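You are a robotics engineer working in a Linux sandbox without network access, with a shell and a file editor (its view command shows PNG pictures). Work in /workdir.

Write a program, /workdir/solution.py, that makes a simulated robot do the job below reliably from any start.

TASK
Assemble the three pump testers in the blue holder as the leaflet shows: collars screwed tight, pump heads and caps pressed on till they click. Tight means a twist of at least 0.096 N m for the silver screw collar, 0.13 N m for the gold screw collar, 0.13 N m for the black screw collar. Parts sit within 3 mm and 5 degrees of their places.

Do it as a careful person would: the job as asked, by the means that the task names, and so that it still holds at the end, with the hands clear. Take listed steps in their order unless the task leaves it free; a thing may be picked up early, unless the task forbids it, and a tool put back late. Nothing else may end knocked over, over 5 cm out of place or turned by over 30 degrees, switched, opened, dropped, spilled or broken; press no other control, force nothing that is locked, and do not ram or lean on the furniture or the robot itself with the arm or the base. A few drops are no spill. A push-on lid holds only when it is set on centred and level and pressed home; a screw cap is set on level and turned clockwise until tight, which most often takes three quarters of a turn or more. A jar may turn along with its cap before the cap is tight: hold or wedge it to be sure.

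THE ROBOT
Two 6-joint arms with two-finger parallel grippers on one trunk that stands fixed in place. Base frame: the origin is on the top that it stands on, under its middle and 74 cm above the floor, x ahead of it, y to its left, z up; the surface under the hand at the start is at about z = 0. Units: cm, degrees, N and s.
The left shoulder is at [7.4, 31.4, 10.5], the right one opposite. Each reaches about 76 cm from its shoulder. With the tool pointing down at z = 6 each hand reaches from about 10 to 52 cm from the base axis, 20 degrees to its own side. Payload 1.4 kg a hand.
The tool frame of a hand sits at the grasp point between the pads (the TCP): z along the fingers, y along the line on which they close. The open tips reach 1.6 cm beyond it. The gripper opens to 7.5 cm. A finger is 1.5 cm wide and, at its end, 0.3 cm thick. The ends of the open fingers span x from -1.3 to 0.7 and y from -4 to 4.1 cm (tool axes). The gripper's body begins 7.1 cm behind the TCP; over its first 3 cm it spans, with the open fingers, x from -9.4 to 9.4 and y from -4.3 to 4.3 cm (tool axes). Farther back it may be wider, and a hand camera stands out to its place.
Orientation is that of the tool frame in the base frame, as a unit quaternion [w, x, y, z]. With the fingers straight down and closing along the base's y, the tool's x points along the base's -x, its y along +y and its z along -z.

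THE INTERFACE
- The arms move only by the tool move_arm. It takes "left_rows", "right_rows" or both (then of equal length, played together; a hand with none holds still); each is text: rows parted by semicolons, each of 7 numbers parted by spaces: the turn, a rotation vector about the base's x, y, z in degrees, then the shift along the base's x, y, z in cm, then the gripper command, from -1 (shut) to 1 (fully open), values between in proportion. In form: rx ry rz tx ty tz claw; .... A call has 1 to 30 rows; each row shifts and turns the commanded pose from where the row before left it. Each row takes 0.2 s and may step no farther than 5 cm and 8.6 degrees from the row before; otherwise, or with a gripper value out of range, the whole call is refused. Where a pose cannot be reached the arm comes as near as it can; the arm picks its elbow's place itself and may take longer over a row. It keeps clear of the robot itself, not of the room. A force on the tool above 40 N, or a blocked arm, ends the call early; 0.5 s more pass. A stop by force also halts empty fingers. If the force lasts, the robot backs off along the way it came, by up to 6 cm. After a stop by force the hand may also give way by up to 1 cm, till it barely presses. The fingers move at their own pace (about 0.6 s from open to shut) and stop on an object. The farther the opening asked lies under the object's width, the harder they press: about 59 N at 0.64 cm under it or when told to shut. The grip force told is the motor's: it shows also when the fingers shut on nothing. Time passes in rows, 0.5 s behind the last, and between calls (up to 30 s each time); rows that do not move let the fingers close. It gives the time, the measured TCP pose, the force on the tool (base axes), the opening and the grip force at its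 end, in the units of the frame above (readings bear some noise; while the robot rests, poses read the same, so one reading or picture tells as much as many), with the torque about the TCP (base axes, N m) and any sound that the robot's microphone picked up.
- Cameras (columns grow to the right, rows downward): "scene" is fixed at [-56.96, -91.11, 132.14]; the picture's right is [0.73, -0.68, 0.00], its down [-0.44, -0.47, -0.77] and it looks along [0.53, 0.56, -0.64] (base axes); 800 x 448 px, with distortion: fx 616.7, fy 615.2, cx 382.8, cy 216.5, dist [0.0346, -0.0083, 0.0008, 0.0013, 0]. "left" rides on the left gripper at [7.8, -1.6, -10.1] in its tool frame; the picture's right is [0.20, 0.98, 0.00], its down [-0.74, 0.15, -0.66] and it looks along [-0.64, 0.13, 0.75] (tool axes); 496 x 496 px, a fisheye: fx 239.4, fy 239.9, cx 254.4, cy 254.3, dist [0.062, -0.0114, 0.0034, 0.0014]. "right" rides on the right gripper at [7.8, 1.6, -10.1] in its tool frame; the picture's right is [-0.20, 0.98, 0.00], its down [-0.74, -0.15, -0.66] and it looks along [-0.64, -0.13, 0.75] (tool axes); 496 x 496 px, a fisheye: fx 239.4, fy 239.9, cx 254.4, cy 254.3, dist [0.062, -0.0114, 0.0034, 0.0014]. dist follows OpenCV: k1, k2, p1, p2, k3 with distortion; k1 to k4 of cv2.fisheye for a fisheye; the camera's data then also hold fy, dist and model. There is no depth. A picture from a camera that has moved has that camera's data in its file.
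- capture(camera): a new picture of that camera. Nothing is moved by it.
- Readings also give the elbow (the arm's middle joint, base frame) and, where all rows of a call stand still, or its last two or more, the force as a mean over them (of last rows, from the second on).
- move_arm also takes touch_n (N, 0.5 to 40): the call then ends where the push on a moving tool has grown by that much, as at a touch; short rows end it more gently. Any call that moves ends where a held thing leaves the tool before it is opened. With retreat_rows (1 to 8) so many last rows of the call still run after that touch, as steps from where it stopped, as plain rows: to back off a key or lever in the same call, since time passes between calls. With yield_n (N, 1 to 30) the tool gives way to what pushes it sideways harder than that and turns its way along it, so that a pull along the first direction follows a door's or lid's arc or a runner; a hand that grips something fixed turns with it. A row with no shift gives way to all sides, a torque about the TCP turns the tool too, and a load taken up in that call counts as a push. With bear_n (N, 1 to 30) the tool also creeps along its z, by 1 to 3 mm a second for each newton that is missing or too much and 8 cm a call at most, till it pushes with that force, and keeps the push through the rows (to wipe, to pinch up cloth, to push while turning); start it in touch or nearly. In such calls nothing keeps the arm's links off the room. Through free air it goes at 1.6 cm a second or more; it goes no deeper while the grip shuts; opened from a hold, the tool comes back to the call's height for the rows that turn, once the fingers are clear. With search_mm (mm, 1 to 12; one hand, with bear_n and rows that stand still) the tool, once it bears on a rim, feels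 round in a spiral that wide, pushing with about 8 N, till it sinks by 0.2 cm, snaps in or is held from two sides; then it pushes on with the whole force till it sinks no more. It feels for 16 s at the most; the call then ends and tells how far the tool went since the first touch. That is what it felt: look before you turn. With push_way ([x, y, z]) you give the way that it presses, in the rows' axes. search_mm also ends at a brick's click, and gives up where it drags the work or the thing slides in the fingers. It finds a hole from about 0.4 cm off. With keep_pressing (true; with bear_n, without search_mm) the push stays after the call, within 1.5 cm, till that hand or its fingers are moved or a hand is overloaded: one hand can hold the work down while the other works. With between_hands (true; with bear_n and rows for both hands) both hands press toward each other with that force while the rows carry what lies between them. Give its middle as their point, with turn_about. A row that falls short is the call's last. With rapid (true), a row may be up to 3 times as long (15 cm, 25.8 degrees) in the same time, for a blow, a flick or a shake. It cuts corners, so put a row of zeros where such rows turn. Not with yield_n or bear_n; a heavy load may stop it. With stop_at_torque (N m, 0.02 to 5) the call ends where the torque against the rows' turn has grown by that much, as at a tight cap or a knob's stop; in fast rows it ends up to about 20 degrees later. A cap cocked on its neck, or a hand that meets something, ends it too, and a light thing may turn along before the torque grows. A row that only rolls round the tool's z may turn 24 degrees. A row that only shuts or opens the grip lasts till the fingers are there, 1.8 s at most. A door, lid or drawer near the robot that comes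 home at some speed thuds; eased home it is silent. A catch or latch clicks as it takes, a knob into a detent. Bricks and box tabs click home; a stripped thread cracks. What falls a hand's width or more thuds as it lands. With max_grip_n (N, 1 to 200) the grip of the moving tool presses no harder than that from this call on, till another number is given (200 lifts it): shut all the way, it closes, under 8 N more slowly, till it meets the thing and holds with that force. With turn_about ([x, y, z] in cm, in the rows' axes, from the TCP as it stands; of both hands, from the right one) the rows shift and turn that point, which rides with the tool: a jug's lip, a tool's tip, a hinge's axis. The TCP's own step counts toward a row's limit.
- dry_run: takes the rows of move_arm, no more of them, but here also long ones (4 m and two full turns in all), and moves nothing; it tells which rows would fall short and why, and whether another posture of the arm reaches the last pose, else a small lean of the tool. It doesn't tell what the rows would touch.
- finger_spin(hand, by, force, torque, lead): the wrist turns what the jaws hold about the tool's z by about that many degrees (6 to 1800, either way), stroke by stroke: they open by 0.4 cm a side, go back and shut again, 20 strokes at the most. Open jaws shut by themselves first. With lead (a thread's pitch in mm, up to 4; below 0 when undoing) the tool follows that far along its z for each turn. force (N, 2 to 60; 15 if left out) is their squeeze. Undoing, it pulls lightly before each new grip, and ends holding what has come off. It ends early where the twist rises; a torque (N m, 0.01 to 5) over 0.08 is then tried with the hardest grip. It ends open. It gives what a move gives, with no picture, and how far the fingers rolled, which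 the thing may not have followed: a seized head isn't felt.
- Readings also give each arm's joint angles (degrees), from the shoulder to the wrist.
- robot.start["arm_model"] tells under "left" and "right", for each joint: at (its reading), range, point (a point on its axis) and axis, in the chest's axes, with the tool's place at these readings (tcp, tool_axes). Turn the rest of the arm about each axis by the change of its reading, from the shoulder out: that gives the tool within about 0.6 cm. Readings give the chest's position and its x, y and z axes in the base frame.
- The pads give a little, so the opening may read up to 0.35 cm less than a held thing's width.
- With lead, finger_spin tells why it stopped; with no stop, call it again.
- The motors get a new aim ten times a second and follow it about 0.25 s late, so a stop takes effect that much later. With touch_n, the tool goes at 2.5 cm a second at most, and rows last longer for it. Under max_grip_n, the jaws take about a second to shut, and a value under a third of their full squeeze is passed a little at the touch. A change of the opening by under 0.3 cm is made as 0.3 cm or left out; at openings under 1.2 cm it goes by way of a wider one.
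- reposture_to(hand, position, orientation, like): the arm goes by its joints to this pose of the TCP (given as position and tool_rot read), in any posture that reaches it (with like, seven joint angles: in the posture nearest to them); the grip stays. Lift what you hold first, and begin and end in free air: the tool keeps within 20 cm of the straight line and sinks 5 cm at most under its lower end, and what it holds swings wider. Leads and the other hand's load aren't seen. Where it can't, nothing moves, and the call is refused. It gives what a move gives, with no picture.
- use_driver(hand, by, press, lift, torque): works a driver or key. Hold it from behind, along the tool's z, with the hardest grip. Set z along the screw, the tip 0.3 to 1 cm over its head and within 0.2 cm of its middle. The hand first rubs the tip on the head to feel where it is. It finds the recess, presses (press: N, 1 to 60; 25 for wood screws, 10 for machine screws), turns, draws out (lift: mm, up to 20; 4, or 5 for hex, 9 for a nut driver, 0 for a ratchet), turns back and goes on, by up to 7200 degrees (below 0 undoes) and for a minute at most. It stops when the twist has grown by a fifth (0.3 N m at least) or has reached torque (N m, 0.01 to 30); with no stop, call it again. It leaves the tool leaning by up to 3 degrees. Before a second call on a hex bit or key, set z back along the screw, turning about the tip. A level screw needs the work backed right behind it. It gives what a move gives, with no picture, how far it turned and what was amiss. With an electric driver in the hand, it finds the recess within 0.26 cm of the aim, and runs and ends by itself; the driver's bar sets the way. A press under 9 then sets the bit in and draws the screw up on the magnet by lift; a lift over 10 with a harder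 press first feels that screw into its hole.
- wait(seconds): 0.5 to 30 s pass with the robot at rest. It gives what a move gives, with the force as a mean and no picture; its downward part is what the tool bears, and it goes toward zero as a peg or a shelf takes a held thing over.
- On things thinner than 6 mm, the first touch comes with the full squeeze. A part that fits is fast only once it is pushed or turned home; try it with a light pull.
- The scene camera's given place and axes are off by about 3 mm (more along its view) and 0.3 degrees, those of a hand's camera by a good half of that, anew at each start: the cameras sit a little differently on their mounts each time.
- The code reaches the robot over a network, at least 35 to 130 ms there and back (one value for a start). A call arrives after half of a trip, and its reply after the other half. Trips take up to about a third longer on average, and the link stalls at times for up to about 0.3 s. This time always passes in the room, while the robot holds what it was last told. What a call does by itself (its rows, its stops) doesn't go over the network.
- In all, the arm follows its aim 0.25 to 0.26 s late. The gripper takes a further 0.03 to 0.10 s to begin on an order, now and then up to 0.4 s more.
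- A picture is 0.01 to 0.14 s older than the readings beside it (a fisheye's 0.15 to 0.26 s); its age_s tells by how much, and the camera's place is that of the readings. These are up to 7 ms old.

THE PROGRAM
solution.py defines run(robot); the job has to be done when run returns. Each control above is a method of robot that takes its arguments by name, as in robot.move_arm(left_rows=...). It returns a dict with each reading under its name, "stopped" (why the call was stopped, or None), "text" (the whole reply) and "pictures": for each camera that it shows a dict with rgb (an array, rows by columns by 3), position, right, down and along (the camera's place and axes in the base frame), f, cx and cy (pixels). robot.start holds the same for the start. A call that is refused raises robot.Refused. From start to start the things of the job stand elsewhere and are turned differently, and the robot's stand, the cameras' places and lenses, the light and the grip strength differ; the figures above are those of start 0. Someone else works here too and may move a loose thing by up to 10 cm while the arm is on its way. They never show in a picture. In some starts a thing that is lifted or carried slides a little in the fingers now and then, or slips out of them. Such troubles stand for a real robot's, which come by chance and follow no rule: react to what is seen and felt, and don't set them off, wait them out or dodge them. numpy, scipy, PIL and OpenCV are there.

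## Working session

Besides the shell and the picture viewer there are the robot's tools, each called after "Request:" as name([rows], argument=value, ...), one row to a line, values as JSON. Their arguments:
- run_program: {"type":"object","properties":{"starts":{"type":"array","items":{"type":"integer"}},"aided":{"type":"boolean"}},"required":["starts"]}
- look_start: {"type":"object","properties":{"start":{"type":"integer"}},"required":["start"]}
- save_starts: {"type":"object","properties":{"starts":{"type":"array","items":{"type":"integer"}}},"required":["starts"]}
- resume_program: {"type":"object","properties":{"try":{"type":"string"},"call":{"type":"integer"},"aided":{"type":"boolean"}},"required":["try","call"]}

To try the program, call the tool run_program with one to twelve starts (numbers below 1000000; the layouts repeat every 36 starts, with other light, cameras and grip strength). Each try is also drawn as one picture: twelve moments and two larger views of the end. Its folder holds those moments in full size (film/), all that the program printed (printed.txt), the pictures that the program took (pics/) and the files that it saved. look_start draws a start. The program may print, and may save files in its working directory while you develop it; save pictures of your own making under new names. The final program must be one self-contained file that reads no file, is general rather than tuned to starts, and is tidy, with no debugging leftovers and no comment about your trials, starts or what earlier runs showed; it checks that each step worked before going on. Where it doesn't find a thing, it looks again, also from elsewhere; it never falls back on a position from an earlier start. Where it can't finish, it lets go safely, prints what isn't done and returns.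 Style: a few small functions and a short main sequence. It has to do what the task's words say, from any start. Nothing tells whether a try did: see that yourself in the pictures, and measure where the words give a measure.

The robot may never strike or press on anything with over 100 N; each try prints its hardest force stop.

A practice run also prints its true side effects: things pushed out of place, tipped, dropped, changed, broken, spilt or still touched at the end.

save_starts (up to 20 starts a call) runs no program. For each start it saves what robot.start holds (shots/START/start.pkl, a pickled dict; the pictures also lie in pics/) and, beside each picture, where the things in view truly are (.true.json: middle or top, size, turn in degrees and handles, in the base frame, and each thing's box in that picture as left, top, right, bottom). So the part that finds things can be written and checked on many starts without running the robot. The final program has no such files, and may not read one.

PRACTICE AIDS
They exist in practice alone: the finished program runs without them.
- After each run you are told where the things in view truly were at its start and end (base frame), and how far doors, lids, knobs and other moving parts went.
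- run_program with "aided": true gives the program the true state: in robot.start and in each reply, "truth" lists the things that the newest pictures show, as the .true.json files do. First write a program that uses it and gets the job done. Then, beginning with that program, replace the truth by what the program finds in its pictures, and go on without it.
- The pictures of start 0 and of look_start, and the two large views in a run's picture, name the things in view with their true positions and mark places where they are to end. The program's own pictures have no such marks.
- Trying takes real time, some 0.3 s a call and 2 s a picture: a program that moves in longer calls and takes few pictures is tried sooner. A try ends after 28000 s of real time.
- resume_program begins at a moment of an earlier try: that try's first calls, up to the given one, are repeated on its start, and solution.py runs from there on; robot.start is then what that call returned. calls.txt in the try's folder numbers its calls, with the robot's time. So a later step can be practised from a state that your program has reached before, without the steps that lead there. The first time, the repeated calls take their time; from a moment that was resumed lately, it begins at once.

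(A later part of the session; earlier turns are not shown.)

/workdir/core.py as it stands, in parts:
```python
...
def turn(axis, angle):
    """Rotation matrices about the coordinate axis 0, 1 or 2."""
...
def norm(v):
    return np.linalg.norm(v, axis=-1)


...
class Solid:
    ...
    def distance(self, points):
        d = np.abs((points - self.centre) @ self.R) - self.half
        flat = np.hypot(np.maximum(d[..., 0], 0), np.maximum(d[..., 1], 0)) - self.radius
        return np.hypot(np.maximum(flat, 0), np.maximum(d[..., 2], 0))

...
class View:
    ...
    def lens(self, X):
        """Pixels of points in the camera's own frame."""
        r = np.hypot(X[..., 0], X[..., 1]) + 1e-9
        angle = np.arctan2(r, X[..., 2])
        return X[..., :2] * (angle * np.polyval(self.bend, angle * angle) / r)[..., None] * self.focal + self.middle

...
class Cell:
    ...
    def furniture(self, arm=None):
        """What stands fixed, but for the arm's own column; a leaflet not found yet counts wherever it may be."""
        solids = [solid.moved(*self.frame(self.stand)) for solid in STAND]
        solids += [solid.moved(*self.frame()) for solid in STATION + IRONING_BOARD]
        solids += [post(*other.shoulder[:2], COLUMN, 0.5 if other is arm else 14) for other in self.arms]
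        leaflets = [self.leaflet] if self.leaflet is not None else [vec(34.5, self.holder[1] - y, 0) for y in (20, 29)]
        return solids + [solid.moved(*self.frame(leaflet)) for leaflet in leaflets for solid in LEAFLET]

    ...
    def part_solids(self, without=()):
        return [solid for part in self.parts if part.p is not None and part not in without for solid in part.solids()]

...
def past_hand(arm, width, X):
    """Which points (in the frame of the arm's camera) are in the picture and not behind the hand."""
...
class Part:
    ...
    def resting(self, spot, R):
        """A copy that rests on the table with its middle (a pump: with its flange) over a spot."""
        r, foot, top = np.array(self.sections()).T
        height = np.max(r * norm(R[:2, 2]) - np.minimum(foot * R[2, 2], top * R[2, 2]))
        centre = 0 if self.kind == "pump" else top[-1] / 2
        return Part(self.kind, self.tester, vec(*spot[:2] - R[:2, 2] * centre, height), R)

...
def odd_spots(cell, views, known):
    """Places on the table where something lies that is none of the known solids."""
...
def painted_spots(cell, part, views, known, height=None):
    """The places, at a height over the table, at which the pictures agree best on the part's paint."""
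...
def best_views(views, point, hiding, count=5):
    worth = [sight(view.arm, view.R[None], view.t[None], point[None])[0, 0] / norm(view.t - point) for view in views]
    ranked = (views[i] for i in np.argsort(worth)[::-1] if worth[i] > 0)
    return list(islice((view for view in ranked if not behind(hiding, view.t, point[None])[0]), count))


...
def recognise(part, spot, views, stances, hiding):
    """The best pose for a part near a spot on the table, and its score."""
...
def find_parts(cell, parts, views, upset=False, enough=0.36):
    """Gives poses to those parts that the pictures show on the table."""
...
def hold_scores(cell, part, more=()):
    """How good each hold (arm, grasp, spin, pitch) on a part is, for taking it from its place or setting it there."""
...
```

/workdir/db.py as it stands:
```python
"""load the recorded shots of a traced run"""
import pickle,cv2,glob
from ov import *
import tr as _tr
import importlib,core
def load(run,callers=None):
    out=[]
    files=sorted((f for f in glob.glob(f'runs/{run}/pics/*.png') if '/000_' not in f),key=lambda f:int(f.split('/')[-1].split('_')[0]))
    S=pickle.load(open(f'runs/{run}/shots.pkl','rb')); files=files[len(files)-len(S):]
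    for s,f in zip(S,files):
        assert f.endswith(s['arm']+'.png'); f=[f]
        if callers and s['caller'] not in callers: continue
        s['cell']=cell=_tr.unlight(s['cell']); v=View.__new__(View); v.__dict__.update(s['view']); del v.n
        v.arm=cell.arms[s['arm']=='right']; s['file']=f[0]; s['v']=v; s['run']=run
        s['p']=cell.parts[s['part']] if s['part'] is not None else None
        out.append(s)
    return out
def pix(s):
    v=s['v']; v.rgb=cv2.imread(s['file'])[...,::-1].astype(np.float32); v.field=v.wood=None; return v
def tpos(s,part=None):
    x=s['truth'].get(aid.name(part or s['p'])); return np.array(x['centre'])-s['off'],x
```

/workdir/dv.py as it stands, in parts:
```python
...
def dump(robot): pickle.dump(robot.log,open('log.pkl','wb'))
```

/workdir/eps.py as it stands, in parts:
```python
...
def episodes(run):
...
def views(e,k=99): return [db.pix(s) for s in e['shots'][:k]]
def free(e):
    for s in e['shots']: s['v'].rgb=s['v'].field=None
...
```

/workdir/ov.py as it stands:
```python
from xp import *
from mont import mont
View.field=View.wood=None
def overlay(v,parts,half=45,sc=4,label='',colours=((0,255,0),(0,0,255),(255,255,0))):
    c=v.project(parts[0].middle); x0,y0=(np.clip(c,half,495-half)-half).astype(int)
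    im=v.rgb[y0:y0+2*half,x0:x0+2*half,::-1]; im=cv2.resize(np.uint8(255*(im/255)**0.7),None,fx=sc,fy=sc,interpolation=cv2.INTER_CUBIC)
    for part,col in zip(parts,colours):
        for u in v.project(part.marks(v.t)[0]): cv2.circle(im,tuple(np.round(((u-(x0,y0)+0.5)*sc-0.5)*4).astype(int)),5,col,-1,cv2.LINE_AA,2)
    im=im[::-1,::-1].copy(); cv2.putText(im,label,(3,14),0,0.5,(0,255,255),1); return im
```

```bash
cd /workdir && for s in 182 183 ; do echo == $s; grep -E "DROP|FOUNDAS|Trying|GIVE|RESULT|Stopping|While" runs/053_start$s/trace.txt | grep -v pump | cut -c1-190 ; done
```

```text
== 182
[355 517] DROP serum collar ang 0 from [ 18.12 -12.7    6.78] w 3.12
[356 518] Trying again: the serum collar slipped out of the fingers.
[374 543] FOUNDAS serum collar [ 17.75 -12.72   0.9 ] [0. 0. 1.] true [ 17.67 -12.82   0.9 ] tilt 0 yaw -136.0 z [0.0, 1.8]
[399 590] RESULT serum collar ok [-0.07  0.13 -0.1 ] true [31.77 26.78 13.6 ] tilt 1 yaw -64.0 z [12.6, 14.5]
[408 604] Trying again: no free way for the left arm.
[424 651] DROP foundation collar ang -34 from [ 26.23 -12.89   7.3 ] w 3.5
[425 652] Trying again: the foundation collar slipped out of the fingers.
[462 692] FOUNDAS foundation collar [ 27.5  -19.22   1.49] [-0.17  0.98 -0.14] true [ 27.37 -19.22   1.4 ] tilt 99 yaw 36.0 z [-0.7, 3.5]
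[523 863] Trying again: the foundation collar is not held by the fingers.
[563 987] Trying again: the foundation collar is not held by the fingers.
[660 1229] Trying again: the foundation collar is not held by the fingers.
[725 1411] Trying again: no free way for the left arm.
[877 1854] Trying again: the foundation collar is not held by the fingers.
[877 1854] GIVE UP foundation collar too many true [15.87 -7.52  1.4 ] tilt 99 yaw -148.0 z [-0.7, 3.5]
[892 1877] DROP cleanser collar ang -41 from [ 29.37 -31.23   7.49] w 3.74
[893 1879] Trying again: the cleanser collar slipped out of the fingers.
[908 1892] FOUNDAS cleanser collar [ 39.75 -29.22   1.64] [ 0.9  -0.42 -0.14] true [ 39.97 -29.32   1.5 ] tilt 99 yaw 57.0 z [-0.9, 4.0]
[1264 2781] Trying again: the cleanser collar is not held by the fingers.
[1622 3564] Trying again: the cleanser collar is not held by the fingers.
[1652 3617] Trying again: the cleanser collar is not held by the fingers.
[1711 3730] Trying again: the cleanser collar is not held by the fingers.
[1967 4411] Trying again: the cleanser collar is not held by the fingers.
[2080 4726] Trying again: the cleanser collar is not held by the fingers.
[2080 4726] GIVE UP cleanser collar too many true [17.07 63.08  1.5 ] tilt 100 yaw 49.0 z [-0.9, 4.0]
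[2095 4749] DROP serum head ang 0 from [18.72 33.66  5.76] w 2.27
[2096 4751] Trying again: the serum head slipped out of the fingers.
[2111 4767] FOUNDAS serum head [18.75 33.78  0.8 ] [0. 0. 1.] true [18.77 33.78  0.8 ] tilt 0 yaw -92.0 z [0.0, 1.6]
[2128 4801] RESULT serum head ok [-0.14  0.26  0.38] true [32.27 26.88 13.7 ] tilt 2 yaw -101.0 z [12.9, 14.6]
[2153 4847] DROP foundation head ang -30 from [20.2  44.14  6.98] w 2.43
[2154 4849] Trying again: the foundation head slipped out of the fingers.
[2342 5096] GIVE UP foundation head the foundation head is not to be found true [25.37 44.48  0.8 ] tilt 180 yaw 3.0 z [0.0, 1.6]
[2357 5128] DROP cleanser head ang 43 from [23.86 30.21  7.24] w 2.55
[2358 5129] Trying again: the cleanser head slipped out of the fingers.
[2393 5168] FOUNDAS cleanser head [21.5  35.03  0.8 ] [0. 0. 1.] true [21.57 35.08  0.9 ] tilt 90 yaw 73.0 z [-0.2, 1.9]
[2408 5197] RESULT cleanser head BAD [ 0.34 -0.21  0.39] true [32.37  9.48 16.6 ] tilt 89 yaw -23.0 z [15.6, 17.7]
[2429 5250] DROP serum cap ang -31 from [30.43 37.15  7.37] w 3.72
[2430 5253] Trying again: the serum cap slipped out of the fingers.
[2465 5290] FOUNDAS serum cap [27.5  38.28  1.45] [ 0.97 -0.26  0.  ] true [27.57 38.38  1.5 ] tilt 90 yaw -107.0 z [-0.4, 3.3]
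[2506 5371] RESULT serum cap ok [-0.49  0.63  0.08] true [31.37 27.48 15.7 ] tilt 1 yaw -113.0 z [13.2, 18.2]
[2564 5431] DROP foundation cap ang 0 from [17.53 18.47  6.19] w 3.86
[2565 5434] Trying again: the foundation cap slipped out of the fingers.
[2580 5447] FOUNDAS foundation cap [18.75 20.78  1.6 ] [ 0.26 -0.97  0.  ] true [18.57 20.88  1.6 ] tilt 90 yaw 16.0 z [-0.5, 3.7]
[2638 5522] RESULT foundation cap ok [-0.53  0.29  0.07] true [31.37 18.58 17.3 ] tilt 1 yaw 45.0 z [14.8, 19.9]
[2663 5565] DROP cleanser cap ang 39 from [ 32.74 -13.93   8.29] w 4.2
[2664 5568] Trying again: the cleanser cap slipped out of the fingers.
[2699 5602] FOUNDAS cleanser cap [ 30.   -19.22   2.5 ] [ 0. -0. -1.] true [ 29.77 -19.02   2.5 ] tilt 180 yaw -123.0 z [0.0, 5.0]
[2749 5693] RESULT cleanser cap ok [-0.16 -0.06 -0.07] true [31.87  9.28 18.6 ] tilt 1 yaw -171.0 z [16.1, 21.2]
[2762 5715] spu:ok fpu:ok cpu:ok sco:ok fco:GIVE cco:GIVE she:ok fhe:GIVE che:BAD sca:ok fca:ok cca:ok
== 183
[350 523] DROP serum collar ang -39 from [38.3  13.56  7.21] w 3.2
[351 525] Trying again: the serum collar slipped out of the fingers.
[386 556] FOUNDAS serum collar [39.75 13.31  0.9 ] [0. 0. 1.] true [39.95 13.36  0.9 ] tilt 0 yaw -87.0 z [0.0, 1.8]
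[405 590] RESULT serum collar ok [-0.13  0.22 -0.2 ] true [31.35 26.86 13.5 ] tilt 1 yaw -103.0 z [12.6, 14.5]
[430 634] DROP foundation collar ang 0 from [14.82 10.18  6.7 ] w 3.42
[431 636] Trying again: the foundation collar slipped out of the fingers.
[612 862] GIVE UP foundation collar the foundation collar is not to be found true [14.35  9.76  0.9 ] tilt 0 yaw 45.0 z [0.0, 1.8]
[626 892] DROP cleanser collar ang 0 from [32.17 -7.73  6.28] w 3.78
[627 894] Trying again: the cleanser collar slipped out of the fingers.
[648 919] FOUNDAS cleanser collar [31.75 -7.94  0.9 ] [0. 0. 1.] true [31.75 -7.74  0.9 ] tilt 0 yaw -11.0 z [0.0, 1.8]
[667 956] RESULT cleanser collar ok [-0.42 -0.05  0.06] true [31.05  8.86 16.2 ] tilt 2 yaw 40.0 z [15.2, 17.2]
[681 980] Trying again: the serum head is not where it was.
[694 994] FOUNDAS serum head [18.5   9.06  0.8 ] [0. 0. 1.] true [18.55  9.06  0.8 ] tilt 0 yaw 111.0 z [0.0, 1.6]
[706 1020] DROP serum head ang 45 from [18.82  9.33  7.  ] w 2.27
[707 1022] Trying again: the serum head slipped out of the fingers.
[726 1040] FOUNDAS serum head [22.    5.31  0.8 ] [0. 0. 1.] true [21.85  5.36  0.8 ] tilt 180 yaw -101.0 z [0.0, 1.6]
[740 1068] RESULT serum head BAD [-0.37 -0.2   0.21] true [31.15 26.26 13.9 ] tilt 179 yaw -56.0 z [13.1, 14.7]
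[759 1103] DROP foundation head ang 0 from [17.56 20.54  5.89] w 2.41
[760 1105] Trying again: the foundation head slipped out of the fingers.
[946 1349] GIVE UP foundation head the foundation head is not to be found true [17.65 20.46  0.8 ] tilt 0 yaw -30.0 z [0.0, 1.6]
[961 1379] DROP cleanser head ang 34 from [20.78 43.61  7.47] w 2.52
[962 1381] Trying again: the cleanser head slipped out of the fingers.
[977 1397] FOUNDAS cleanser head [14.5  43.31  0.9 ] [-0.91 -0.42  0.  ] true [14.65 43.16  0.9 ] tilt 90 yaw -62.0 z [-0.2, 1.9]
[1024 1539] RESULT cleanser head BAD [-0.07  0.3   0.1 ] true [31.25  9.66 16.6 ] tilt 178 yaw 47.0 z [15.8, 17.4]
[1024 1539] Trying again: no room to put the cleanser head down as it is held.
[1025 1541] Trying again: no room to put the cleanser head down as it is held.
[1026 1543] Trying again: no room to put the cleanser head down as it is held.
[1027 1545] Trying again: no room to put the cleanser head down as it is held.
[1027 1545] Trying again: no room to put the cleanser head down as it is held.
[1027 1545] Trying again: no room to put the cleanser head down as it is held.
[1027 1545] Trying again: no room to put the cleanser head down as it is held.
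[1027 1545] Trying again: no room to put the cleanser head down as it is held.
[1027 1545] Trying again: no room to put the cleanser head down as it is held.
[1027 1545] Trying again: no room to put the cleanser head down as it is held.
[1027 1545] Trying again: no room to put the cleanser head down as it is held.
[1027 1545] While clearing the hands: no room to put the cleanser head down as it is held.
[1027 1545] While clearing the hands: no room to put the cleanser head down as it is held.
[1027 1545] While clearing the hands: no room to put the cleanser head down as it is held.
[1027 1545] spu:ok fpu:ok cpu:ok sco:ok fco:GIVE cco:ok she:BAD fhe:GIVE che:BAD
```

```bash
cd /workdir && for s in 184 185 186 187; do echo == $s; grep -E "DROP|FOUNDAS|Trying|GIVE|RESULT|Stopping|While" runs/053_start$s/trace.txt | grep -v " cap"| grep -v "slipped out" | grep -vE "(DROP|FOUNDAS|RESULT) \w+ pump" | uniq -f2 | cut -c1-170 ; done
```

```text
== 184
[349 542] DROP serum collar ang 0 from [23.15  2.84  6.17] w 3.21
[385 579] FOUNDAS serum collar [23.25  2.88  0.9 ] [0. 0. 1.] true [23.16  2.98  0.9 ] tilt 0 yaw -56.0 z [0.0, 1.8]
[401 610] RESULT serum collar ok [-0.3  -0.04 -0.06] true [31.66 26.98 13.7 ] tilt 1 yaw 10.0 z [12.8, 14.7]
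[426 661] DROP foundation collar ang 0 from [ 34.41 -13.78   7.09] w 3.41
[464 703] FOUNDAS foundation collar [ 35.   -12.87   0.9 ] [0. 0. 1.] true [ 35.06 -12.72   0.9 ] tilt 0 yaw -63.0 z [0.0, 1.8]
[482 736] RESULT foundation collar ok [-0.28 -0.05 -0.04] true [31.46 18.28 14.8 ] tilt 0 yaw -47.0 z [13.8, 15.7]
[504 773] DROP cleanser collar ang -49 from [36.36 11.71  7.24] w 3.8
[773 1152] GIVE UP cleanser collar the cleanser collar is not to be found true [37.56 11.88  6.5 ] tilt 48 yaw -36.0 z [4.2, 8.8] OLD
[788 1188] DROP serum head ang 45 from [20.23 28.44  7.18] w 2.27
[840 1260] FOUNDAS serum head [25.75 30.38  0.75] [-0.94 -0.34  0.  ] true [19.76 27.98  0.8 ] tilt 0 yaw 169.0 z [0.0, 1.6] OLD
[873 1382] Trying again: the serum head lies otherwise than thought.
[944 1624] RESULT serum head BAD [-11.93   1.45 -13.03] true [19.76 27.98  0.8 ] tilt 0 yaw 169.0 z [0.0, 1.6] OLD
[944 1624] Trying again: no room to put the serum head down as it is held.
[951 1638] While clearing the hands: no room to put the serum head down as it is held.
[952 1639] spu:ok fpu:ok cpu:ok sco:ok fco:ok cco:GIVE she:BAD
== 185
[387 624] DROP serum collar ang -45 from [ 36.68 -21.87   7.73] w 3.09
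[423 662] FOUNDAS serum collar [ 44.5  -22.04   0.9 ] [0. 0. 1.] true [ 44.79 -22.04   0.9 ] tilt 0 yaw -61.0 z [0.0, 1.8]
[460 757] RESULT serum collar ok [-0.1   0.06  0.15] true [ 31.69 -13.84  13.6 ] tilt 1 yaw 155.0 z [12.7, 14.6]
[484 798] DROP foundation collar ang 34 from [ 19.42 -44.85   7.44] w 3.46
[520 834] FOUNDAS foundation collar [  7.5  -47.54   0.9 ] [0. 0. 1.] true [  7.59 -47.54   0.9 ] tilt 0 yaw 162.0 z [0.0, 1.8]
[537 858] RESULT foundation collar ok [-0.19 -0.35  0.34] true [ 31.69 -22.54  14.8 ] tilt 1 yaw -130.0 z [13.8, 15.7]
[558 889] DROP cleanser collar ang 0 from [ 39.34 -30.34   6.14] w 3.8
[594 923] FOUNDAS cleanser collar [ 39.5  -30.29   0.9 ] [0. 0. 1.] true [ 39.59 -30.34   0.9 ] tilt 0 yaw -53.0 z [0.0, 1.8]
[614 955] RESULT cleanser collar ok [-0.12 -0.07  0.01] true [ 31.79 -30.54  15.6 ] tilt 1 yaw -53.0 z [14.6, 16.5]
[637 993] DROP serum head ang 0 from [7.24 8.62 5.8 ] w 2.26
[663 1025] FOUNDAS serum head [ 7.75 10.96  0.8 ] [0. 0. 1.] true [ 7.69 11.06  0.7 ] tilt 90 yaw -64.0 z [-0.1, 1.6]
[682 1063] RESULT serum head BAD [-0.74  0.6   0.43] true [ 31.39 -13.14  13.2 ] tilt 89 yaw 21.0 z [12.2, 14.2]
[699 1095] Trying again: the foundation head is not where it was.
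[716 1112] FOUNDAS foundation head [  8.75 -15.04   0.8 ] [0. 0. 1.] true [  8.59 -15.24   0.8 ] tilt 0 yaw -75.0 z [0.0, 1.6]
[730 1134] DROP foundation head ang 32 from [  9.09 -14.66   7.19] w 2.39
[750 1154] FOUNDAS foundation head [  8.25 -18.79   0.8 ] [0. 0. 1.] true [  8.19 -19.04   0.8 ] tilt 180 yaw 48.0 z [0.0, 1.6]
[2160 1385] GIVE UP foundation head there is no way to take hold of the foundation head true [  8.19 -19.04   0.8 ] tilt 180 yaw 48.0 z [0.0, 1.6]
[2171 1433] DROP cleanser head ang 0 from [18.21  6.52  5.67] w 2.52
[2197 1467] FOUNDAS cleanser head [18.5   6.46  0.8 ] [0. 0. 1.] true [18.49  6.46  0.8 ] tilt 0 yaw 109.0 z [0.0, 1.6]
[2214 1505] RESULT cleanser head ok [-0.38 -0.17  0.1 ] true [ 32.29 -30.74  16.1 ] tilt 1 yaw 20.0 z [15.3, 17.0]
[2419 1877] spu:ok fpu:ok cpu:ok sco:ok fco:ok cco:ok she:BAD fhe:GIVE che:ok sca:ok fca:ok cca:ok
== 186
[348 539] DROP serum collar ang 0 from [ 23.   -16.07   5.95] w 3.17
[382 582] FOUNDAS serum collar [ 22.25 -16.57   0.9 ] [0. 0. 1.] true [ 22.36 -16.42   0.9 ] tilt 0 yaw 122.0 z [0.0, 1.8]
[388 605] Trying again: the serum collar is not where it was.
[411 636] FOUNDAS serum collar [ 19.   -23.07   0.9 ] [0. 0. 1.] true [ 19.26 -22.92   0.9 ] tilt 0 yaw 117.0 z [0.0, 1.8]
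[434 684] RESULT serum collar ok [ 0.42  0.24 -0.48] true [26.66 21.28 13.6 ] tilt 2 yaw -170.0 z [12.6, 14.6]
[455 717] DROP foundation collar ang 0 from [11.61 16.16  6.03] w 3.5
[642 970] GIVE UP foundation collar the foundation collar is not to be found true [11.66 16.18  4.6 ] tilt 1 yaw -86.0 z [3.6, 5.5] OLD
[657 1003] DROP cleanser collar ang 0 from [33.5  -0.8   6.44] w 3.76
[727 1081] FOUNDAS cleanser collar [32.5  -7.82  1.64] [ 0.64  0.76 -0.14] true [34.06 -0.72  0.9 ] tilt 0 yaw 162.0 z [0.0, 1.8] OLD
[1006 1848] Trying again: the cleanser collar is not held by the fingers.
[1731 3883] GIVE UP cleanser collar too many true [34.06 -0.72  0.9 ] tilt 0 yaw 162.0 z [0.0, 1.8] OLD
[1748 3918] DROP serum head ang 0 from [32.55 18.76  5.66] w 2.24
[1764 3937] FOUNDAS serum head [33.75 17.18  0.75] [-0.94 -0.34  0.  ] true [32.46 18.88  0.8 ] tilt 0 yaw -5.0 z [0.0, 1.6] OLD
[1770 3979] Trying again: the serum head lies otherwise than thought.
[1818 4154] RESULT serum head BAD [  5.8   -2.68 -13.46] true [32.46 18.88  0.8 ] tilt 0 yaw -5.0 z [0.0, 1.6] OLD
[1818 4154] Trying again: no room to put the serum head down as it is held.
[1827 4171] While clearing the hands: no room to put the serum head down as it is held.
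[1828 4173] spu:ok fpu:ok cpu:ok sco:ok fco:GIVE cco:GIVE she:BAD
== 187
[296 464] Trying again: the foundation pump is not where it was.
[449 696] GIVE UP foundation pump the foundation pump is not to be found true [38.23 15.5  10.8 ] tilt 37 yaw -96.0 z [5.7, 16.0]
[680 1117] DROP serum collar ang -33 from [ 35.02 -58.01   6.99] w 3.16
[848 1354] GIVE UP serum collar the serum collar is not to be found true [ 40.63 -56.9    0.9 ] tilt 180 yaw -90.0 z [0.0, 1.8]
[862 1396] DROP foundation collar ang -41 from [ 18.88 -11.92   7.62] w 3.47
[1010 1603] GIVE UP foundation collar the foundation collar is not to be found true [ 22.23 -17.     0.9 ] tilt 180 yaw -56.0 z [0.0, 1.8]
[1025 1634] DROP cleanser collar ang 32 from [ 30.01 -53.44   7.72] w 3.74
[1201 1864] GIVE UP cleanser collar the cleanser collar is not to be found true [ 25.53 -53.7    0.9 ] tilt 180 yaw 106.0 z [0.0, 1.8]
[1213 1890] DROP serum head ang 0 from [ 38.93 -21.12   5.61] w 2.26
[1385 2154] GIVE UP serum head the serum head is not to be found true [ 38.93 -20.8    0.8 ] tilt 0 yaw -11.0 z [0.0, 1.6]
[1398 2197] DROP foundation head ang 38 from [ 23.87 -22.93   7.65] w 2.42
[1430 2234] FOUNDAS foundation head [ 17.5  -25.75   0.82] [0.77 0.64 0.  ] true [ 17.63 -25.8    0.8 ] tilt 90 yaw -52.0 z [-0.2, 1.8]
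[1505 2424] RESULT foundation head ok [-0.4   0.1  -0.23] true [ 31.53 -21.6   14.2 ] tilt 2 yaw -159.0 z [13.4, 15.1]
[1505 2424] Trying again: no room to put the foundation head down as it is held.
[1515 2444] While clearing the hands: no room to put the foundation head down as it is held.
[1515 2444] spu:ok fpu:GIVE cpu:ok sco:GIVE fco:GIVE cco:GIVE she:GIVE fhe:ok
```

```bash
cd /workdir && grep -E "PICK|Trying|SLID" runs/052_start1035/trace.txt | cut -c1-150 | head -30; for d in runs/04[0-9]_*; do if [ -f $d/trace.txt ] && ! grep -q DROP $d/trace.txt; then awk -v d=$d '/PICK/{n++; k=$4" "$5} /slipped out/{print d, "pick#" n, k}' $d/trace.txt; fi; done; for d in runs/0[0-3][0-9]_*; do if [ -f $d/trace.txt ] && ! grep -q DROP $d/trace.txt; then awk -v d=$d '/PICK/{n++; k=$4" "$5} /slipped out/{print d, "pick#" n, k}' $d/trace.txt; fi; done
```

```text
runs/048_start1011 pick#1 cleanser bottle
runs/048_start1011 pick#3 cleanser bottle
runs/030_start37 pick#19 serum cap
runs/030_start62 pick#18 serum capgrep: runs/052_start1035/trace.txt: No such file or directory
```

```bash
cd /workdir && ls runs/052_start1035 runs/049_start1035; cat runs/052_start1035/printed.txt | head; for d in runs/*; do if grep -q "slipped" $d/printed.txt 2>/dev/null && ! grep -q DROP $d/trace.txt 2>/dev/null; then echo $d $(grep -h "slipped" $d/printed.txt | cut -c1-80 | head -4); fi; done; ls runs | wc -l
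```

```text
runs/049_start1035:
calls.txt
film.png
printed.txt
solution.py

runs/052_start1035:
calls.txt
film.png
printed.txt
solution.py
clock: 1397.8
left_position: [18.16, 19.19, 5.91]
left_tool_rot: [-0.066, 0.386, 0.913, 0.115]
left_contact_force: [0.6, -0.2, -0.5]
left_moment: [0.02, -0.02, 0.03]
left_width: 0.0
left_finger_force: 29.0
left_joint angles: [49.1, -0.1, 0.0, 123.8, 69.0, 98.4, 4.2]
left_elbow: [7.3, 28.52, 36.91]
right_position: [18.15, -46.88, 20.99]
runs/030_start37 [1032 1813] Trying again: the serum cap slipped out of the fingers.
runs/030_start62 [1050 1871] Trying again: the serum cap slipped out of the fingers.
runs/042_start1011 Trying again: the cleanser bottle slipped out of the fingers.
runs/042_start1020 Trying again: the serum bottle slipped out of the fingers.
runs/042_start1022 Trying again: the serum bottle slipped out of the fingers.
runs/042_start1025 Trying again: the serum bottle slipped out of the fingers.
runs/049_start1035 Trying again: the serum cap slipped out of the fingers.
runs/049_start1037 Trying again: the cleanser bottle slipped out of the fingers.
215
```

```bash
cd /workdir && cat > x1.py <<'E'
from eps import *
import time
for run,name in (('053_start183','foundation collar'),('053_start183','foundation head'),('053_start187','serum head'),('053_start182','foundation head'),('053_start187','serum collar'),('053_start187','foundation collar'),('053_start187','cleanser collar')):
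    e=next(e for e in episodes(run) if e['name']==name)
    cell,part=e['cell'],e['part']; V=views(e); c=e['centre']
    known=cell.furniture()+cell.part_solids([part])
    print(run,name,len(V),c,e['true']['tilt'],'unk',cell.unknown_height)
    print('  dist known',min(s.distance(c*vec(1,1,0.1)) for s in known))
    near=best_views(V,vec(*c[:2],1.3),known); hiding=[s for s in known if s.distance(c+UP)<4]
    print('  near',len(near),[round(float(norm(v.t-c))) for v in near])
    if near:
        for R,n in ((np.eye(3),'up'),(turn(0,np.pi),'down')):
            g,s=recognise(part,c,near,[R],hiding); print('  ',n,None if g is None else g.middle,round(s,2))
    print('  odd',[round(float(x),1) for x in sorted(norm((odd_spots(cell,V,known)-c)[:,:2]))[:2]],'paint',norm((painted_spots(cell,part,V,known)-c)[:,:2]))
    t=time.time(); find_parts(cell,[part],V,True,0.27); print('  found',None if part.p is None else (part.middle,part.R[:,2]),time.time()-t)
    cell.unknown_height=0
    part.go(part.resting(c,np.eye(3))); print('  hold',hold_scores(cell,part).max())
    free(e)
E
python x1.py
```

```text
053_start183 foundation collar 43 [14.35  9.76  0.9 ] 0 unk 4
  dist known 7.671333277213736
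  near 5 [25, 26, 27, 28, 30]
   up [14.35  9.76  0.9 ] 0.79
   down [14.1   9.76  0.9 ] 0.77
  odd [0.1, 6.6] paint [0.81]
  found (array([14.25,  9.81,  0.9 ]), array([ 0., -0., -1.])) 4.887571811676025
  hold 1.0
053_start183 foundation head 44 [17.65 20.46  0.8 ] 0 unk 4
  dist known 8.354637136299344
  near 5 [23, 26, 26, 28, 29]
   up [17.65 20.46  0.8 ] 0.87
   down [17.65 20.46  0.8 ] 0.89
  odd [0.2, 7.1] paint [ 0.18 52.97]
  found (array([17.5 , 20.56,  0.8 ]), array([ 0., -0., -1.])) 5.532077312469482
  hold 1.0
053_start187 serum head 41 [ 38.93 -20.8    0.8 ] 0 unk 4
  dist known 2.5313076518206747
  near 5 [22, 25, 28, 29, 30]
   up [ 38.93 -20.8    0.8 ] 0.59
   down [ 38.93 -20.8    0.8 ] 0.6
  odd [0.2, 7.6] paint [ 0.47 16.87 17.38 14.7 ]
  found (array([ 38.75, -20.75,   0.8 ]), array([ 0., -0., -1.])) 29.69904637336731
  hold 0.7478685546465286
053_start182 foundation head 45 [25.37 44.48  0.8 ] 180 unk 4
  dist known 6.606072593588801
  near 5 [19, 24, 24, 27, 27]
   up [25.37 44.48  0.8 ] 0.86
   down [25.37 44.48  0.8 ] 0.85
  odd [0.1, 9.7] paint [ 0.24 55.18]
  found (array([25.5 , 44.53,  0.8 ]), array([ 0., -0., -1.])) 9.995682001113892
  hold 1.0
053_start187 serum collar 40 [ 40.63 -56.9    0.9 ] 180 unk 4
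  dist known 1.6671048765135117
  near 5 [20, 22, 22, 23, 24]
   up [ 40.38 -56.9    0.9 ] 0.5
   down [ 40.63 -56.9    0.9 ] 0.63
  odd [0.4, 8.4] paint [35.07 38.94 31.11 38.04]
  found (array([ 40.75, -57.  ,   0.9 ]), array([ 0., -0., -1.])) 30.828023672103882
  hold 0.9205889241671698
053_start187 foundation collar 35 [ 22.23 -17.     0.9 ] 180 unk 4
  dist known 4.922994109815457
  near 5 [23, 24, 24, 26, 28]
   up [ 21.98 -16.75   0.9 ] 0.57
   down [ 22.23 -17.     0.9 ] 0.71
  odd [0.0, 12.0] paint [ 0.88 47.05]
  found (array([ 22.25, -17.  ,   0.9 ]), array([ 0., -0., -1.])) 9.041936159133911
  hold 1.0
053_start187 cleanser collar 42 [ 25.53 -53.7    0.9 ] 180 unk 4
  dist known 7.2002350390913685
  near 5 [24, 28, 29, 30, 32]
   up [ 25.53 -53.95   0.9 ] 0.39
   down [ 25.53 -53.7    0.9 ] 0.51
  odd [0.8, 5.3] paint [ 0.8  47.01 42.05 52.33]
  found (array([ 25.5 , -53.75,   0.9 ]), array([ 0., -0., -1.])) 10.817364692687988
  hold 1.0
```

```bash
cd /workdir && cat mont.py; cat > x2.py <<'E'
import db,glob,aid,cv2,pickle
from db import *
rows=[]
for d in sorted(glob.glob('runs/053*')):
    S=db.load(d.split('/')[1])
    for s in S:
        for part in s['cell'].parts:
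            if part.kind not in('collar','head'): continue
            x=s['truth'].get(aid.name(part))
            if not x or x['n']!=s['n']: continue
            c=np.array(x['centre'])-s['off']; v=s['v']
            if c[2]>2: continue
            X=(c-v.t)@v.R
            if past_hand(v.arm,v.width,X[None])[0] and norm(X)<22:
                rows.append((str(part),x['tilt'],x['yaw'],round(float(norm(X)),1),s['file'],v.lens(X),s['caller'],np.degrees(np.arcsin((v.t-c)[2]/norm(X)))))
pickle.dump(rows,open('x2.pkl','wb'))
from collections import Counter
print(Counter((r[0],round(r[1]/90)) for r in rows))
def sheet(kind,name):
    tiles=[]
    for col in ('serum','foundation','cleanser'):
        for t in (0,1,2):
            R=sorted([r for r in rows if r[0]==f'{col} {kind}' and round(r[1]/90)==t],key=lambda r:r[3])
            R=R[::max(1,len(R)//12)][:4]
            for r in R:
                im=cv2.imread(r[4]); h=int(240*2.3/r[3]); 
                c=cv2.getRectSubPix(im,(2*h,2*h),tuple(map(float,r[5]))); c=cv2.resize(c,(160,160),interpolation=cv2.INTER_CUBIC)
                cv2.putText(c,f'{r[1]} d{r[3]:.0f} e{r[7]:.0f}',(2,12),0,0.45,(0,0,255),1); tiles.append(c)
            tiles+=[np.zeros((160,160,3),np.uint8)]*(4-len(R))
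    cv2.imwrite(name,np.vstack([np.hstack(tiles[i:i+12]) for i in range(0,36,12)]))
sheet('head','v/a.png'); sheet('collar','v/b.png')
cv2.imwrite('v/a.png',np.vstack([cv2.imread('v/a.png'),cv2.imread('v/b.png')]))
E
python x2.py
```

```text
import cv2,sys,numpy as np
def mont(files,out,cols=3,scale=1.0,rot=False):
    ims=[]
    for f in files:
        im=cv2.imread(f) if isinstance(f,str) else f
        if rot: im=im[::-1,::-1].copy()
        im=cv2.resize(im,None,fx=scale,fy=scale,interpolation=cv2.INTER_CUBIC if scale>1 else cv2.INTER_AREA)
        if isinstance(f,str): cv2.putText(im,f.split('/')[-1][:-4],(3,14),0,0.5,(0,255,255),1)
        ims.append(im)
    h=max(i.shape[0] for i in ims);w=max(i.shape[1] for i in ims)
    ims=[cv2.copyMakeBorder(i,0,h-i.shape[0],0,w-i.shape[1],0) for i in ims]
    while len(ims)%cols: ims.append(np.zeros_like(ims[0]))
    cv2.imwrite(out,np.vstack([np.hstack(ims[r:r+cols]) for r in range(0,len(ims),cols)]))
if __name__=='__main__':
    mont(sys.argv[5:],sys.argv[1],int(sys.argv[2]),float(sys.argv[3]),sys.argv[4]=='r')
Counter({('cleanser collar', 1): 92, ('serum collar', 0): 86, ('foundation collar', 1): 51, ('foundation head', 0): 45, ('cleanser collar', 0): 28, ('foundation collar', 0): 27, ('cleanser head', 0): 24, ('serum head', 0): 15, ('cleanser head', 1): 12, ('foundation head', 2): 7, ('serum collar', 2): 5, ('serum head', 2): 4, ('foundation head', 1): 4, ('foundation collar', 2): 3, ('serum head', 1): 2, ('cleanser collar', 2): 1})
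```

View /workdir/v/a.png

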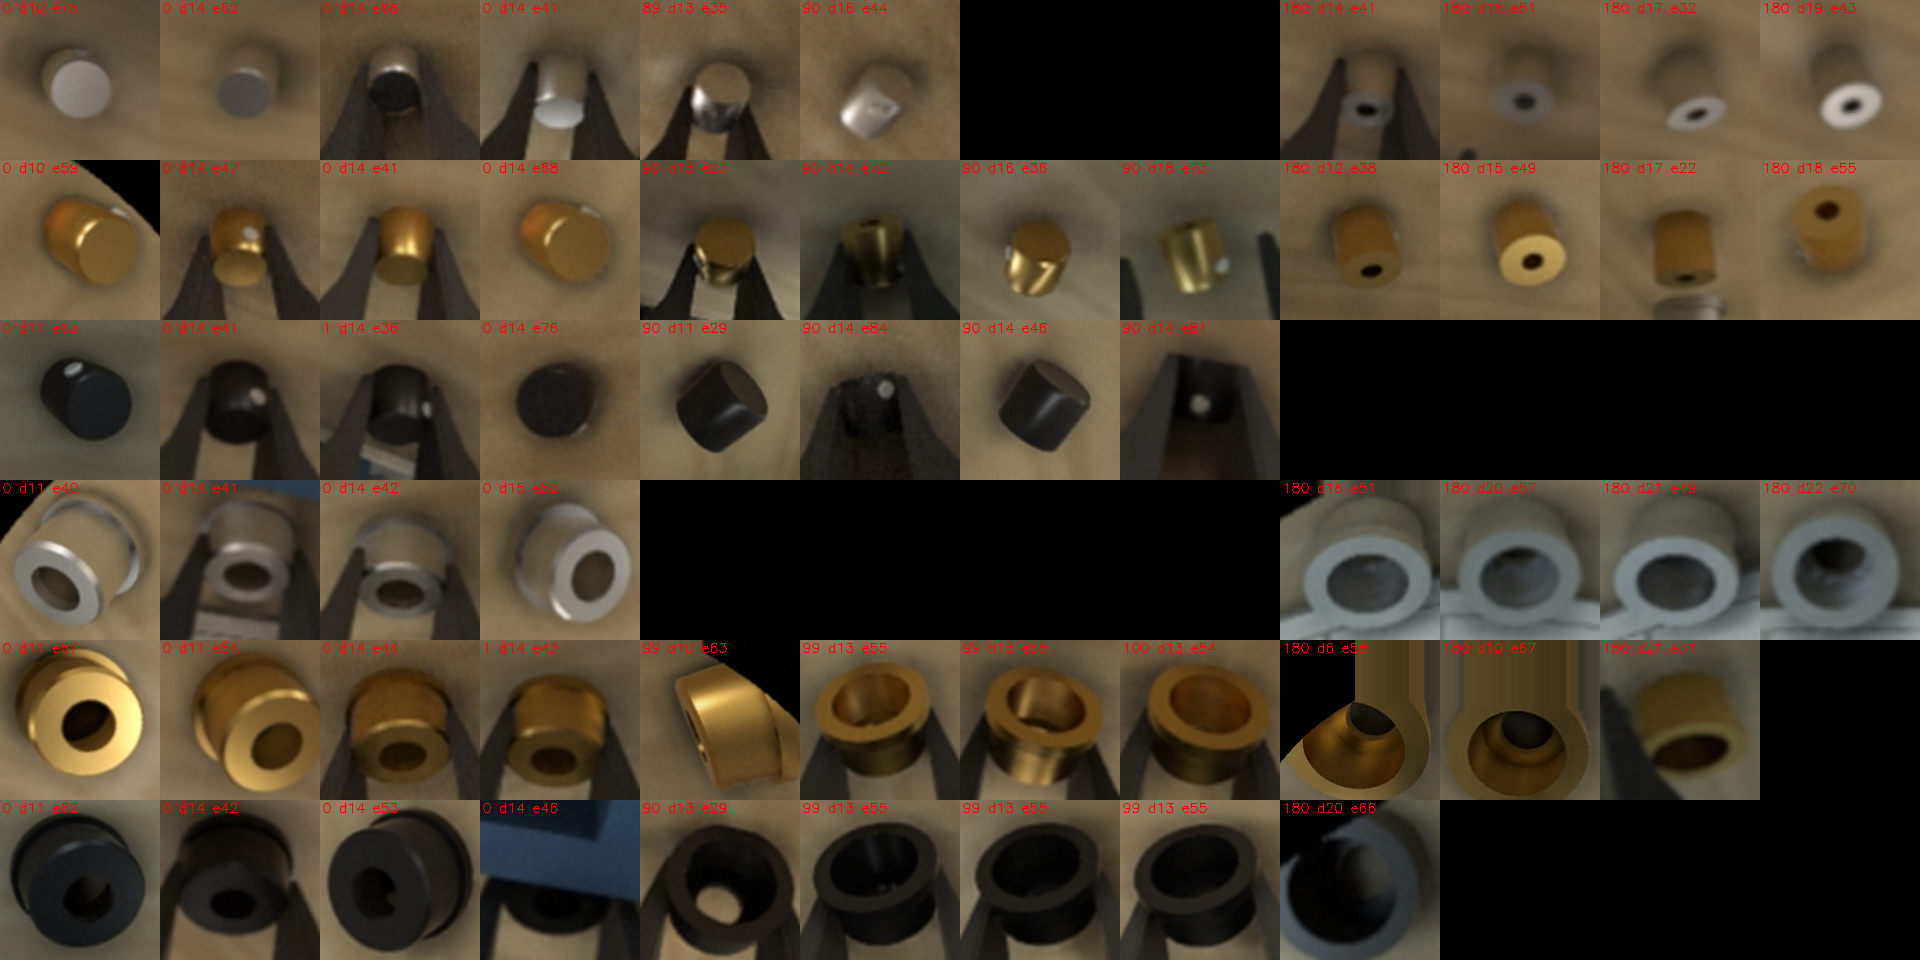

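```bash
cd /workdir && awk '/^\[462 /,/^\[880 /' runs/053_start182/trace.txt | grep -E "PICK|grip|HOLD|Trying|fit locate|SLID|lower" | cut -c1-210 | head -50; awk '/^\[908 /,/^\[2080 /' runs/053_start182/trace.txt | grep -E "PICK|grip|Trying" | cut -c1-170 | head -40
```

```text
[462 692] PICK foundation collar right at [ 27.5  -19.22   1.49] grasp 0 pitch 100 spin 0 score 0.03 RELAY [ 22.27 -24.82   1.49] T-B [-0.13  0.   -0.09] tilt 99/98
[469 734]    grip pick (0, 55) w 2.61 f 56.6
[471 735]   HOLD foundation collar held [1.54 0.09 0.71] T-B [-0.06  0.05 -0.09] (along -0.06 across 0.06) tilt 99/98
[479 746]    lower set_down -> 0.00 at [-0.03 -0.11  0.  ] F [-0.4 -0.2  7.1] TRUE [40.37 17.76 -8.  ] tilt 99
[481 748]    grip release (3.8099999999999996,) w 3.81 f 0.0
[485 775] PICK foundation collar right at [ 22.38 -24.76   1.49] grasp 0 pitch 100 spin 0 score 0.03 RELAY [ 21.01 -22.86   1.49] T-B [-0.12  0.05 -0.09] tilt 99/98
[492 798]    grip pick (0, 55) w 2.61 f 57.5
[494 799]   HOLD foundation collar held [1.61 0.09 0.65] T-B [-0.05  0.04 -0.08] (along -0.05 across 0.05) tilt 99/98
[503 814]    lower set_down -> 0.02 at [ 0.04 -0.1   0.02] F [-2.7  2.1  4.9] TRUE [18.57 38.23 -8.  ] tilt 100
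[505 816]    grip release (3.8099999999999996,) w 3.81 f 0.0
[516 828] PICK foundation collar right at [ 21.11 -22.81   1.49] grasp 0 pitch -100 spin 180 score 0.03 RELAY [ 21.8  -11.35   1.49] T-B [-0.14  0.09 -0.09] tilt 99/98
[523 863]    grip pick (0, 55) w 2.99 f 57.1
[523 863] Trying again: the foundation collar is not held by the fingers.
[525 865]    grip release (4.19,) w 4.19 f 0.1
[533 873] PICK foundation collar right at [ 21.14 -22.73   1.49] grasp 0 pitch 95 spin 0 score 0.03 RELAY [20.02 -9.    1.49] T-B [-0.17 -0.09 -0.09] tilt 99/98
[540 919]    grip pick (0, 55) w 2.61 f 57.1
[542 920]   HOLD foundation collar held [1.54 0.06 0.78] T-B [-0.16  0.06 -0.09] (along -0.16 across 0.07) tilt 99/98
[550 932]    lower set_down -> 0.00 at [ 0.05 -0.09  0.  ] F [-0.5  2.6  5.2] TRUE [24.47 16.93 -8.  ] tilt 99
[552 933]    grip release (3.8099999999999996,) w 3.81 f 0.1
[553 935] PICK foundation collar left at [20.12 -9.03  1.49] grasp 0 pitch -100 spin 180 score 0.03 RELAY [20.51 63.2   1.49] T-B [-0.05  0.11 -0.09] tilt 99/98
[563 987]    grip pick (0, 55) w 2.99 f 56.9
[563 987] Trying again: the foundation collar is not held by the fingers.
[565 989]    grip release (4.19,) w 4.19 f 0.0
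[566 991] PICK foundation collar right at [20.07 -8.84  1.49] grasp 0 pitch 100 spin 0 score 0.03 RELAY [ 21.13 -15.47   1.49] T-B [-0.01 -0.07 -0.09] tilt 99/98
[576 1040]    grip pick (0, 55) w 2.61 f 56.7
[578 1041]   HOLD foundation collar held [1.55 0.06 0.64] T-B [-0.07  0.07 -0.08] (along -0.08 across 0.05) tilt 99/98
[586 1054]    lower set_down -> -0.06 at [-0.02 -0.06 -0.06] F [-1.3 -0.7  2. ] TRUE [ 29.06 -20.39  -8.  ] tilt 99
[588 1056]    grip release (3.8099999999999996,) w 3.81 f 0.0
[590 1057] PICK foundation collar right at [ 21.19 -15.51   1.49] grasp 0 pitch 100 spin 0 score 0.03 RELAY [ 22.27 -19.56   1.49] T-B [-0.12 -0.01 -0.09] tilt 99/98
[597 1099]    grip pick (0, 55) w 2.61 f 57.4
[599 1100]   HOLD foundation collar held [1.48 0.06 0.6 ] T-B [-0.04 -0.01 -0.09] (along 0.04 across 0.02) tilt 100/98
[607 1111]    lower set_down -> -0.05 at [-0.08 -0.11 -0.05] F [-0.4 -0.5  4.6] TRUE [ 27.33 -27.92  -8.  ] tilt 100
[609 1113]    grip release (3.8099999999999996,) w 3.81 f 0.0
[613 1125] PICK foundation collar right at [ 22.39 -19.61   1.49] grasp 0 pitch 100 spin 0 score 0.03 RELAY [16.77 -4.24  1.49] T-B [-0.02 -0.   -0.09] tilt 99/98
[620 1158]    grip pick (0, 55) w 2.63 f 57.5
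[622 1159]   HOLD foundation collar held [1.43 0.08 0.71] T-B [-0.1   0.03 -0.1 ] (along 0.07 across 0.08) tilt 99/98
[630 1171]    lower set_down -> 0.07 at [0.   0.15 0.07] F [ 0.8 -0.2  4.3] TRUE [ 21.25 -16.81  -8.  ] tilt 99
[632 1173]    grip release (3.83,) w 3.82 f 0.1
[653 1180] PICK foundation collar left at [16.71 -4.09  1.49] grasp 0 pitch -100 spin 180 score 0.03 RELAY [19.1  57.11  1.49] T-B [ 0.05 -0.02 -0.09] tilt 99/98
[660 1229]    grip pick (0, 55) w 2.99 f 57.5
[660 1229] Trying again: the foundation collar is not held by the fingers.
[662 1231]    grip release (4.19,) w 4.19 f 0.0
[669 1260] PICK foundation collar left at [16.81 -4.16  1.49] grasp 0 pitch 105 spin 0 score 0.03 RELAY [19.79 60.02  1.49] T-B [-0.04  0.04 -0.09] tilt 99/98
[676 1285]    grip pick (0, 55) w 2.61 f 57.2
[678 1286]   HOLD foundation collar held [1.49 0.07 0.59] T-B [-0.07 -0.05 -0.11] (along 0.08 across -0.03) tilt 99/98
[686 1304]    lower set_down -> 0.04 at [-0.01 -0.01  0.04] F [-0.5 -0.9  1.9] TRUE [-39.02 -19.13  -8.  ] tilt 101
[688 1306]    grip release (3.8099999999999996,) w 3.81 f 0.1
[691 1308] PICK foundation collar left at [19.79 60.04  1.49] grasp 0 pitch 100 spin 0 score 0.03 RELAY [17.84 61.51  1.49] T-B [ 0.27 -0.05 -0.09] tilt 99/98
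[698 1349]    grip pick (0, 55) w 2.61 f 57.2
[700 1350]   HOLD foundation collar held [1.59 0.12 0.73] T-B [ 0.31 -0.   -0.11] (along 0.21 across -0.23) tilt 99/98
[908 1892] PICK cleanser collar right at [ 39.75 -29.22   1.64] grasp 0 pitch 100 spin 0 score 0.03 RELAY [ 36.65 -24.48   1.64] T-B [ 0.22 -0.1  -0.14] tilt 99/98
[916 1933]    grip pick (0, 55) w 2.92 f 57.1
[928 1948]    grip release (4.12,) w 4.12 f 0.1
[929 1950] PICK cleanser collar right at [ 36.85 -24.49   1.64] grasp 0 pitch 100 spin 0 score 0.03 RELAY [ 31.05 -23.81   1.64] T-B [-0.18 -0.13 -0.14] tilt 99/98
[937 1982]    grip pick (0, 55) w 2.92 f 57.4
[951 2004]    grip release (4.12,) w 4.12 f 0.1
[952 2006] PICK cleanser collar right at [ 31.18 -23.83   1.64] grasp 0 pitch 100 spin 0 score 0.03 RELAY [ 19.71 -22.19   1.64] T-B [-0.11  0.21 -0.14] tilt 99/98
[959 2039]    grip pick (0, 55) w 2.92 f 57.4
[971 2054]    grip release (4.12,) w 4.12 f 0.0
[980 2064] PICK cleanser collar right at [ 19.9  -22.09   1.64] grasp 0 pitch 100 spin 0 score 0.03 RELAY [ 21.98 -16.62   1.64] T-B [-0.13  0.07 -0.14] tilt 99/98
[987 2102]    grip pick (0, 55) w 2.92 f 57.0
[999 2117]    grip release (4.12,) w 4.12 f 0.0
[1003 2130] PICK cleanser collar right at [ 22.09 -16.6    1.64] grasp 0 pitch 100 spin 0 score 0.03 RELAY [ 19.45 -20.88   1.64] T-B [-0.03 -0.02 -0.14] tilt 99/98
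[1010 2159]    grip pick (0, 55) w 2.91 f 57.0
[1022 2176]    grip release (4.11,) w 4.11 f 0.1
[1033 2183] PICK cleanser collar right at [ 19.51 -20.81   1.64] grasp 0 pitch 100 spin 0 score 0.03 RELAY [ 23.31 -22.88   1.64] T-B [-0.14 -0.01 -0.14] tilt 99/98
[1041 2220]    grip pick (0, 55) w 2.92 f 57.4
[1053 2239]    grip release (4.12,) w 4.12 f 0.1
[1054 2241] PICK cleanser collar right at [ 23.36 -22.89   1.64] grasp 0 pitch 100 spin 0 score 0.03 RELAY [ 23.97 -19.96   1.64] T-B [-0.1   0.07 -0.14] tilt 99/98
[1061 2272]    grip pick (0, 55) w 2.91 f 57.1
[1073 2287]    grip release (4.11,) w 4.11 f 0.0
[1074 2288] PICK cleanser collar right at [ 24.06 -19.79   1.64] grasp 0 pitch 100 spin 0 score 0.03 RELAY [ 26.12 -22.71   1.64] T-B [-0.19  0.08 -0.14] tilt 99/98
[1081 2325]    grip pick (0, 55) w 2.92 f 56.5
[1093 2342]    grip release (4.12,) w 4.12 f 0.0
[1094 2343] PICK cleanser collar right at [ 26.17 -22.76   1.64] grasp 0 pitch 100 spin 0 score 0.03 RELAY [ 23.07 -25.71   1.64] T-B [-0.1   0.05 -0.14] tilt 99/98
[1101 2380]    grip pick (0, 55) w 2.92 f 57.2
[1113 2398]    grip release (4.12,) w 4.12 f 0.0
[1114 2400] PICK cleanser collar right at [ 23.11 -25.8    1.64] grasp 0 pitch 100 spin 0 score 0.03 RELAY [ 29.29 -23.47   1.64] T-B [-0.24 -0.02 -0.14] tilt 99/98
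[1123 2435]    grip pick (0, 55) w 2.92 f 56.3
[1137 2454]    grip release (4.12,) w 4.12 f 0.0
[1138 2455] PICK cleanser collar right at [ 29.42 -23.41   1.64] grasp 0 pitch 100 spin 0 score 0.03 RELAY [ 22.35 -21.47   1.64] T-B [-0.15 -0.1  -0.14] tilt 99/98
[1145 2494]    grip pick (0, 55) w 2.92 f 56.8
[1157 2510]    grip release (4.12,) w 4.12 f 0.0
[1166 2517] PICK cleanser collar right at [ 22.4  -21.43   1.64] grasp 0 pitch 100 spin 0 score 0.03 RELAY [ 32.38 -24.56   1.64] T-B [-0.13 -0.09 -0.14] tilt 99/98
[1173 2553]    grip pick (0, 55) w 2.92 f 57.1
[1185 2568]    grip release (4.12,) w 4.12 f 0.1
[1186 2569] PICK cleanser collar right at [ 32.53 -24.52   1.64] grasp 0 pitch 100 spin 0 score 0.03 RELAY [ 32.79 -23.56   1.64] T-B [-0.16 -0.1  -0.14] tilt 99/98
[1193 2601]    grip pick (0, 55) w 2.92 f 57.4
[1205 2616]    grip release (4.12,) w 4.12 f 0.1
[1206 2618] PICK cleanser collar right at [ 32.78 -23.43   1.64] grasp 0 pitch 95 spin 0 score 0.03 RELAY [ 26.82 -26.25   1.64] T-B [-0.01 -0.09 -0.14] tilt 99/98
```

```bash
cd /workdir && cp -r src src_old15 && cat ed.py && cat > x3.py <<'E'
# collect crops-free benchmark: sets of survey views with a small part of known stance
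from eps import *
import pickle
cases=[]
for d in sorted(glob.glob('runs/053*')):
    run=d.split('/')[1]; S=db.load(run)
    groups=[]; 
    for i,s in enumerate(S):
        if s['caller']=='survey':
            if groups and groups[-1][-1]==i-1: groups[-1].append(i)
            else: groups.append([i])
    for g in groups[2:]:
        cell=S[g[0]]['cell']
        for i in g: S[i]['v'].arm=cell.arms[S[i]['arm']=='right']
        for part in cell.parts:
            if part.kind not in('collar','head'): continue
            T=[S[i]['truth'][aid.name(part)] for i in g if S[i]['truth'][aid.name(part)]['n']==S[i]['n']]
            if len(T)<2: continue
            x=T[-1]; c=np.array(x['centre'])-S[g[0]]['off']
            if c[2]>2: continue
            known=cell.furniture()+cell.part_solids([part])
            V=[S[i]['v'] for i in g[:16] if norm(np.array(S[i]['truth'][aid.name(part)]['centre'])-x['centre'])<0.3]
            near=best_views(V,vec(*c[:2],1.3),known)
            if len(near)<3: continue
            cases.append(dict(run=run,g=g[0],name=str(part),c=c,tilt=x['tilt'],yaw=x['yaw'],idx=[next(i for i in g if S[i]['v'] is v) for v in near],d=[round(float(norm(v.t-c))) for v in near]))
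pickle.dump(cases,open('x3.pkl','wb'))
from collections import Counter
print(len(cases),sorted(Counter((r['name'],round(r['tilt']/90)) for r in cases).items()))
E
python x3.py
```

```text
def sub(path,old,new,count=1):
    s=open(path).read()
    assert s.count(old)>=1,(path,old)
    assert count!=1 or s.count(old)==1,(path,old,s.count(old))
    open(path,'w').write(s.replace(old,new))
A,B,C,D,E,F,G,H=[f'src/{n}.py' for n in 'a_base b_arm c_cell d_parts e_sight f_plan g_skills h_main'.split()]
93 [(('cleanser collar', 0), 14), (('cleanser collar', 1), 2), (('cleanser collar', 2), 2), (('cleanser head', 0), 9), (('cleanser head', 1), 3), (('foundation collar', 0), 9), (('foundation collar', 1), 1), (('foundation collar', 2), 3), (('foundation head', 0), 9), (('foundation head', 1), 1), (('foundation head', 2), 4), (('serum collar', 0), 16), (('serum collar', 2), 3), (('serum head', 0), 12), (('serum head', 1), 3), (('serum head', 2), 2)]
```

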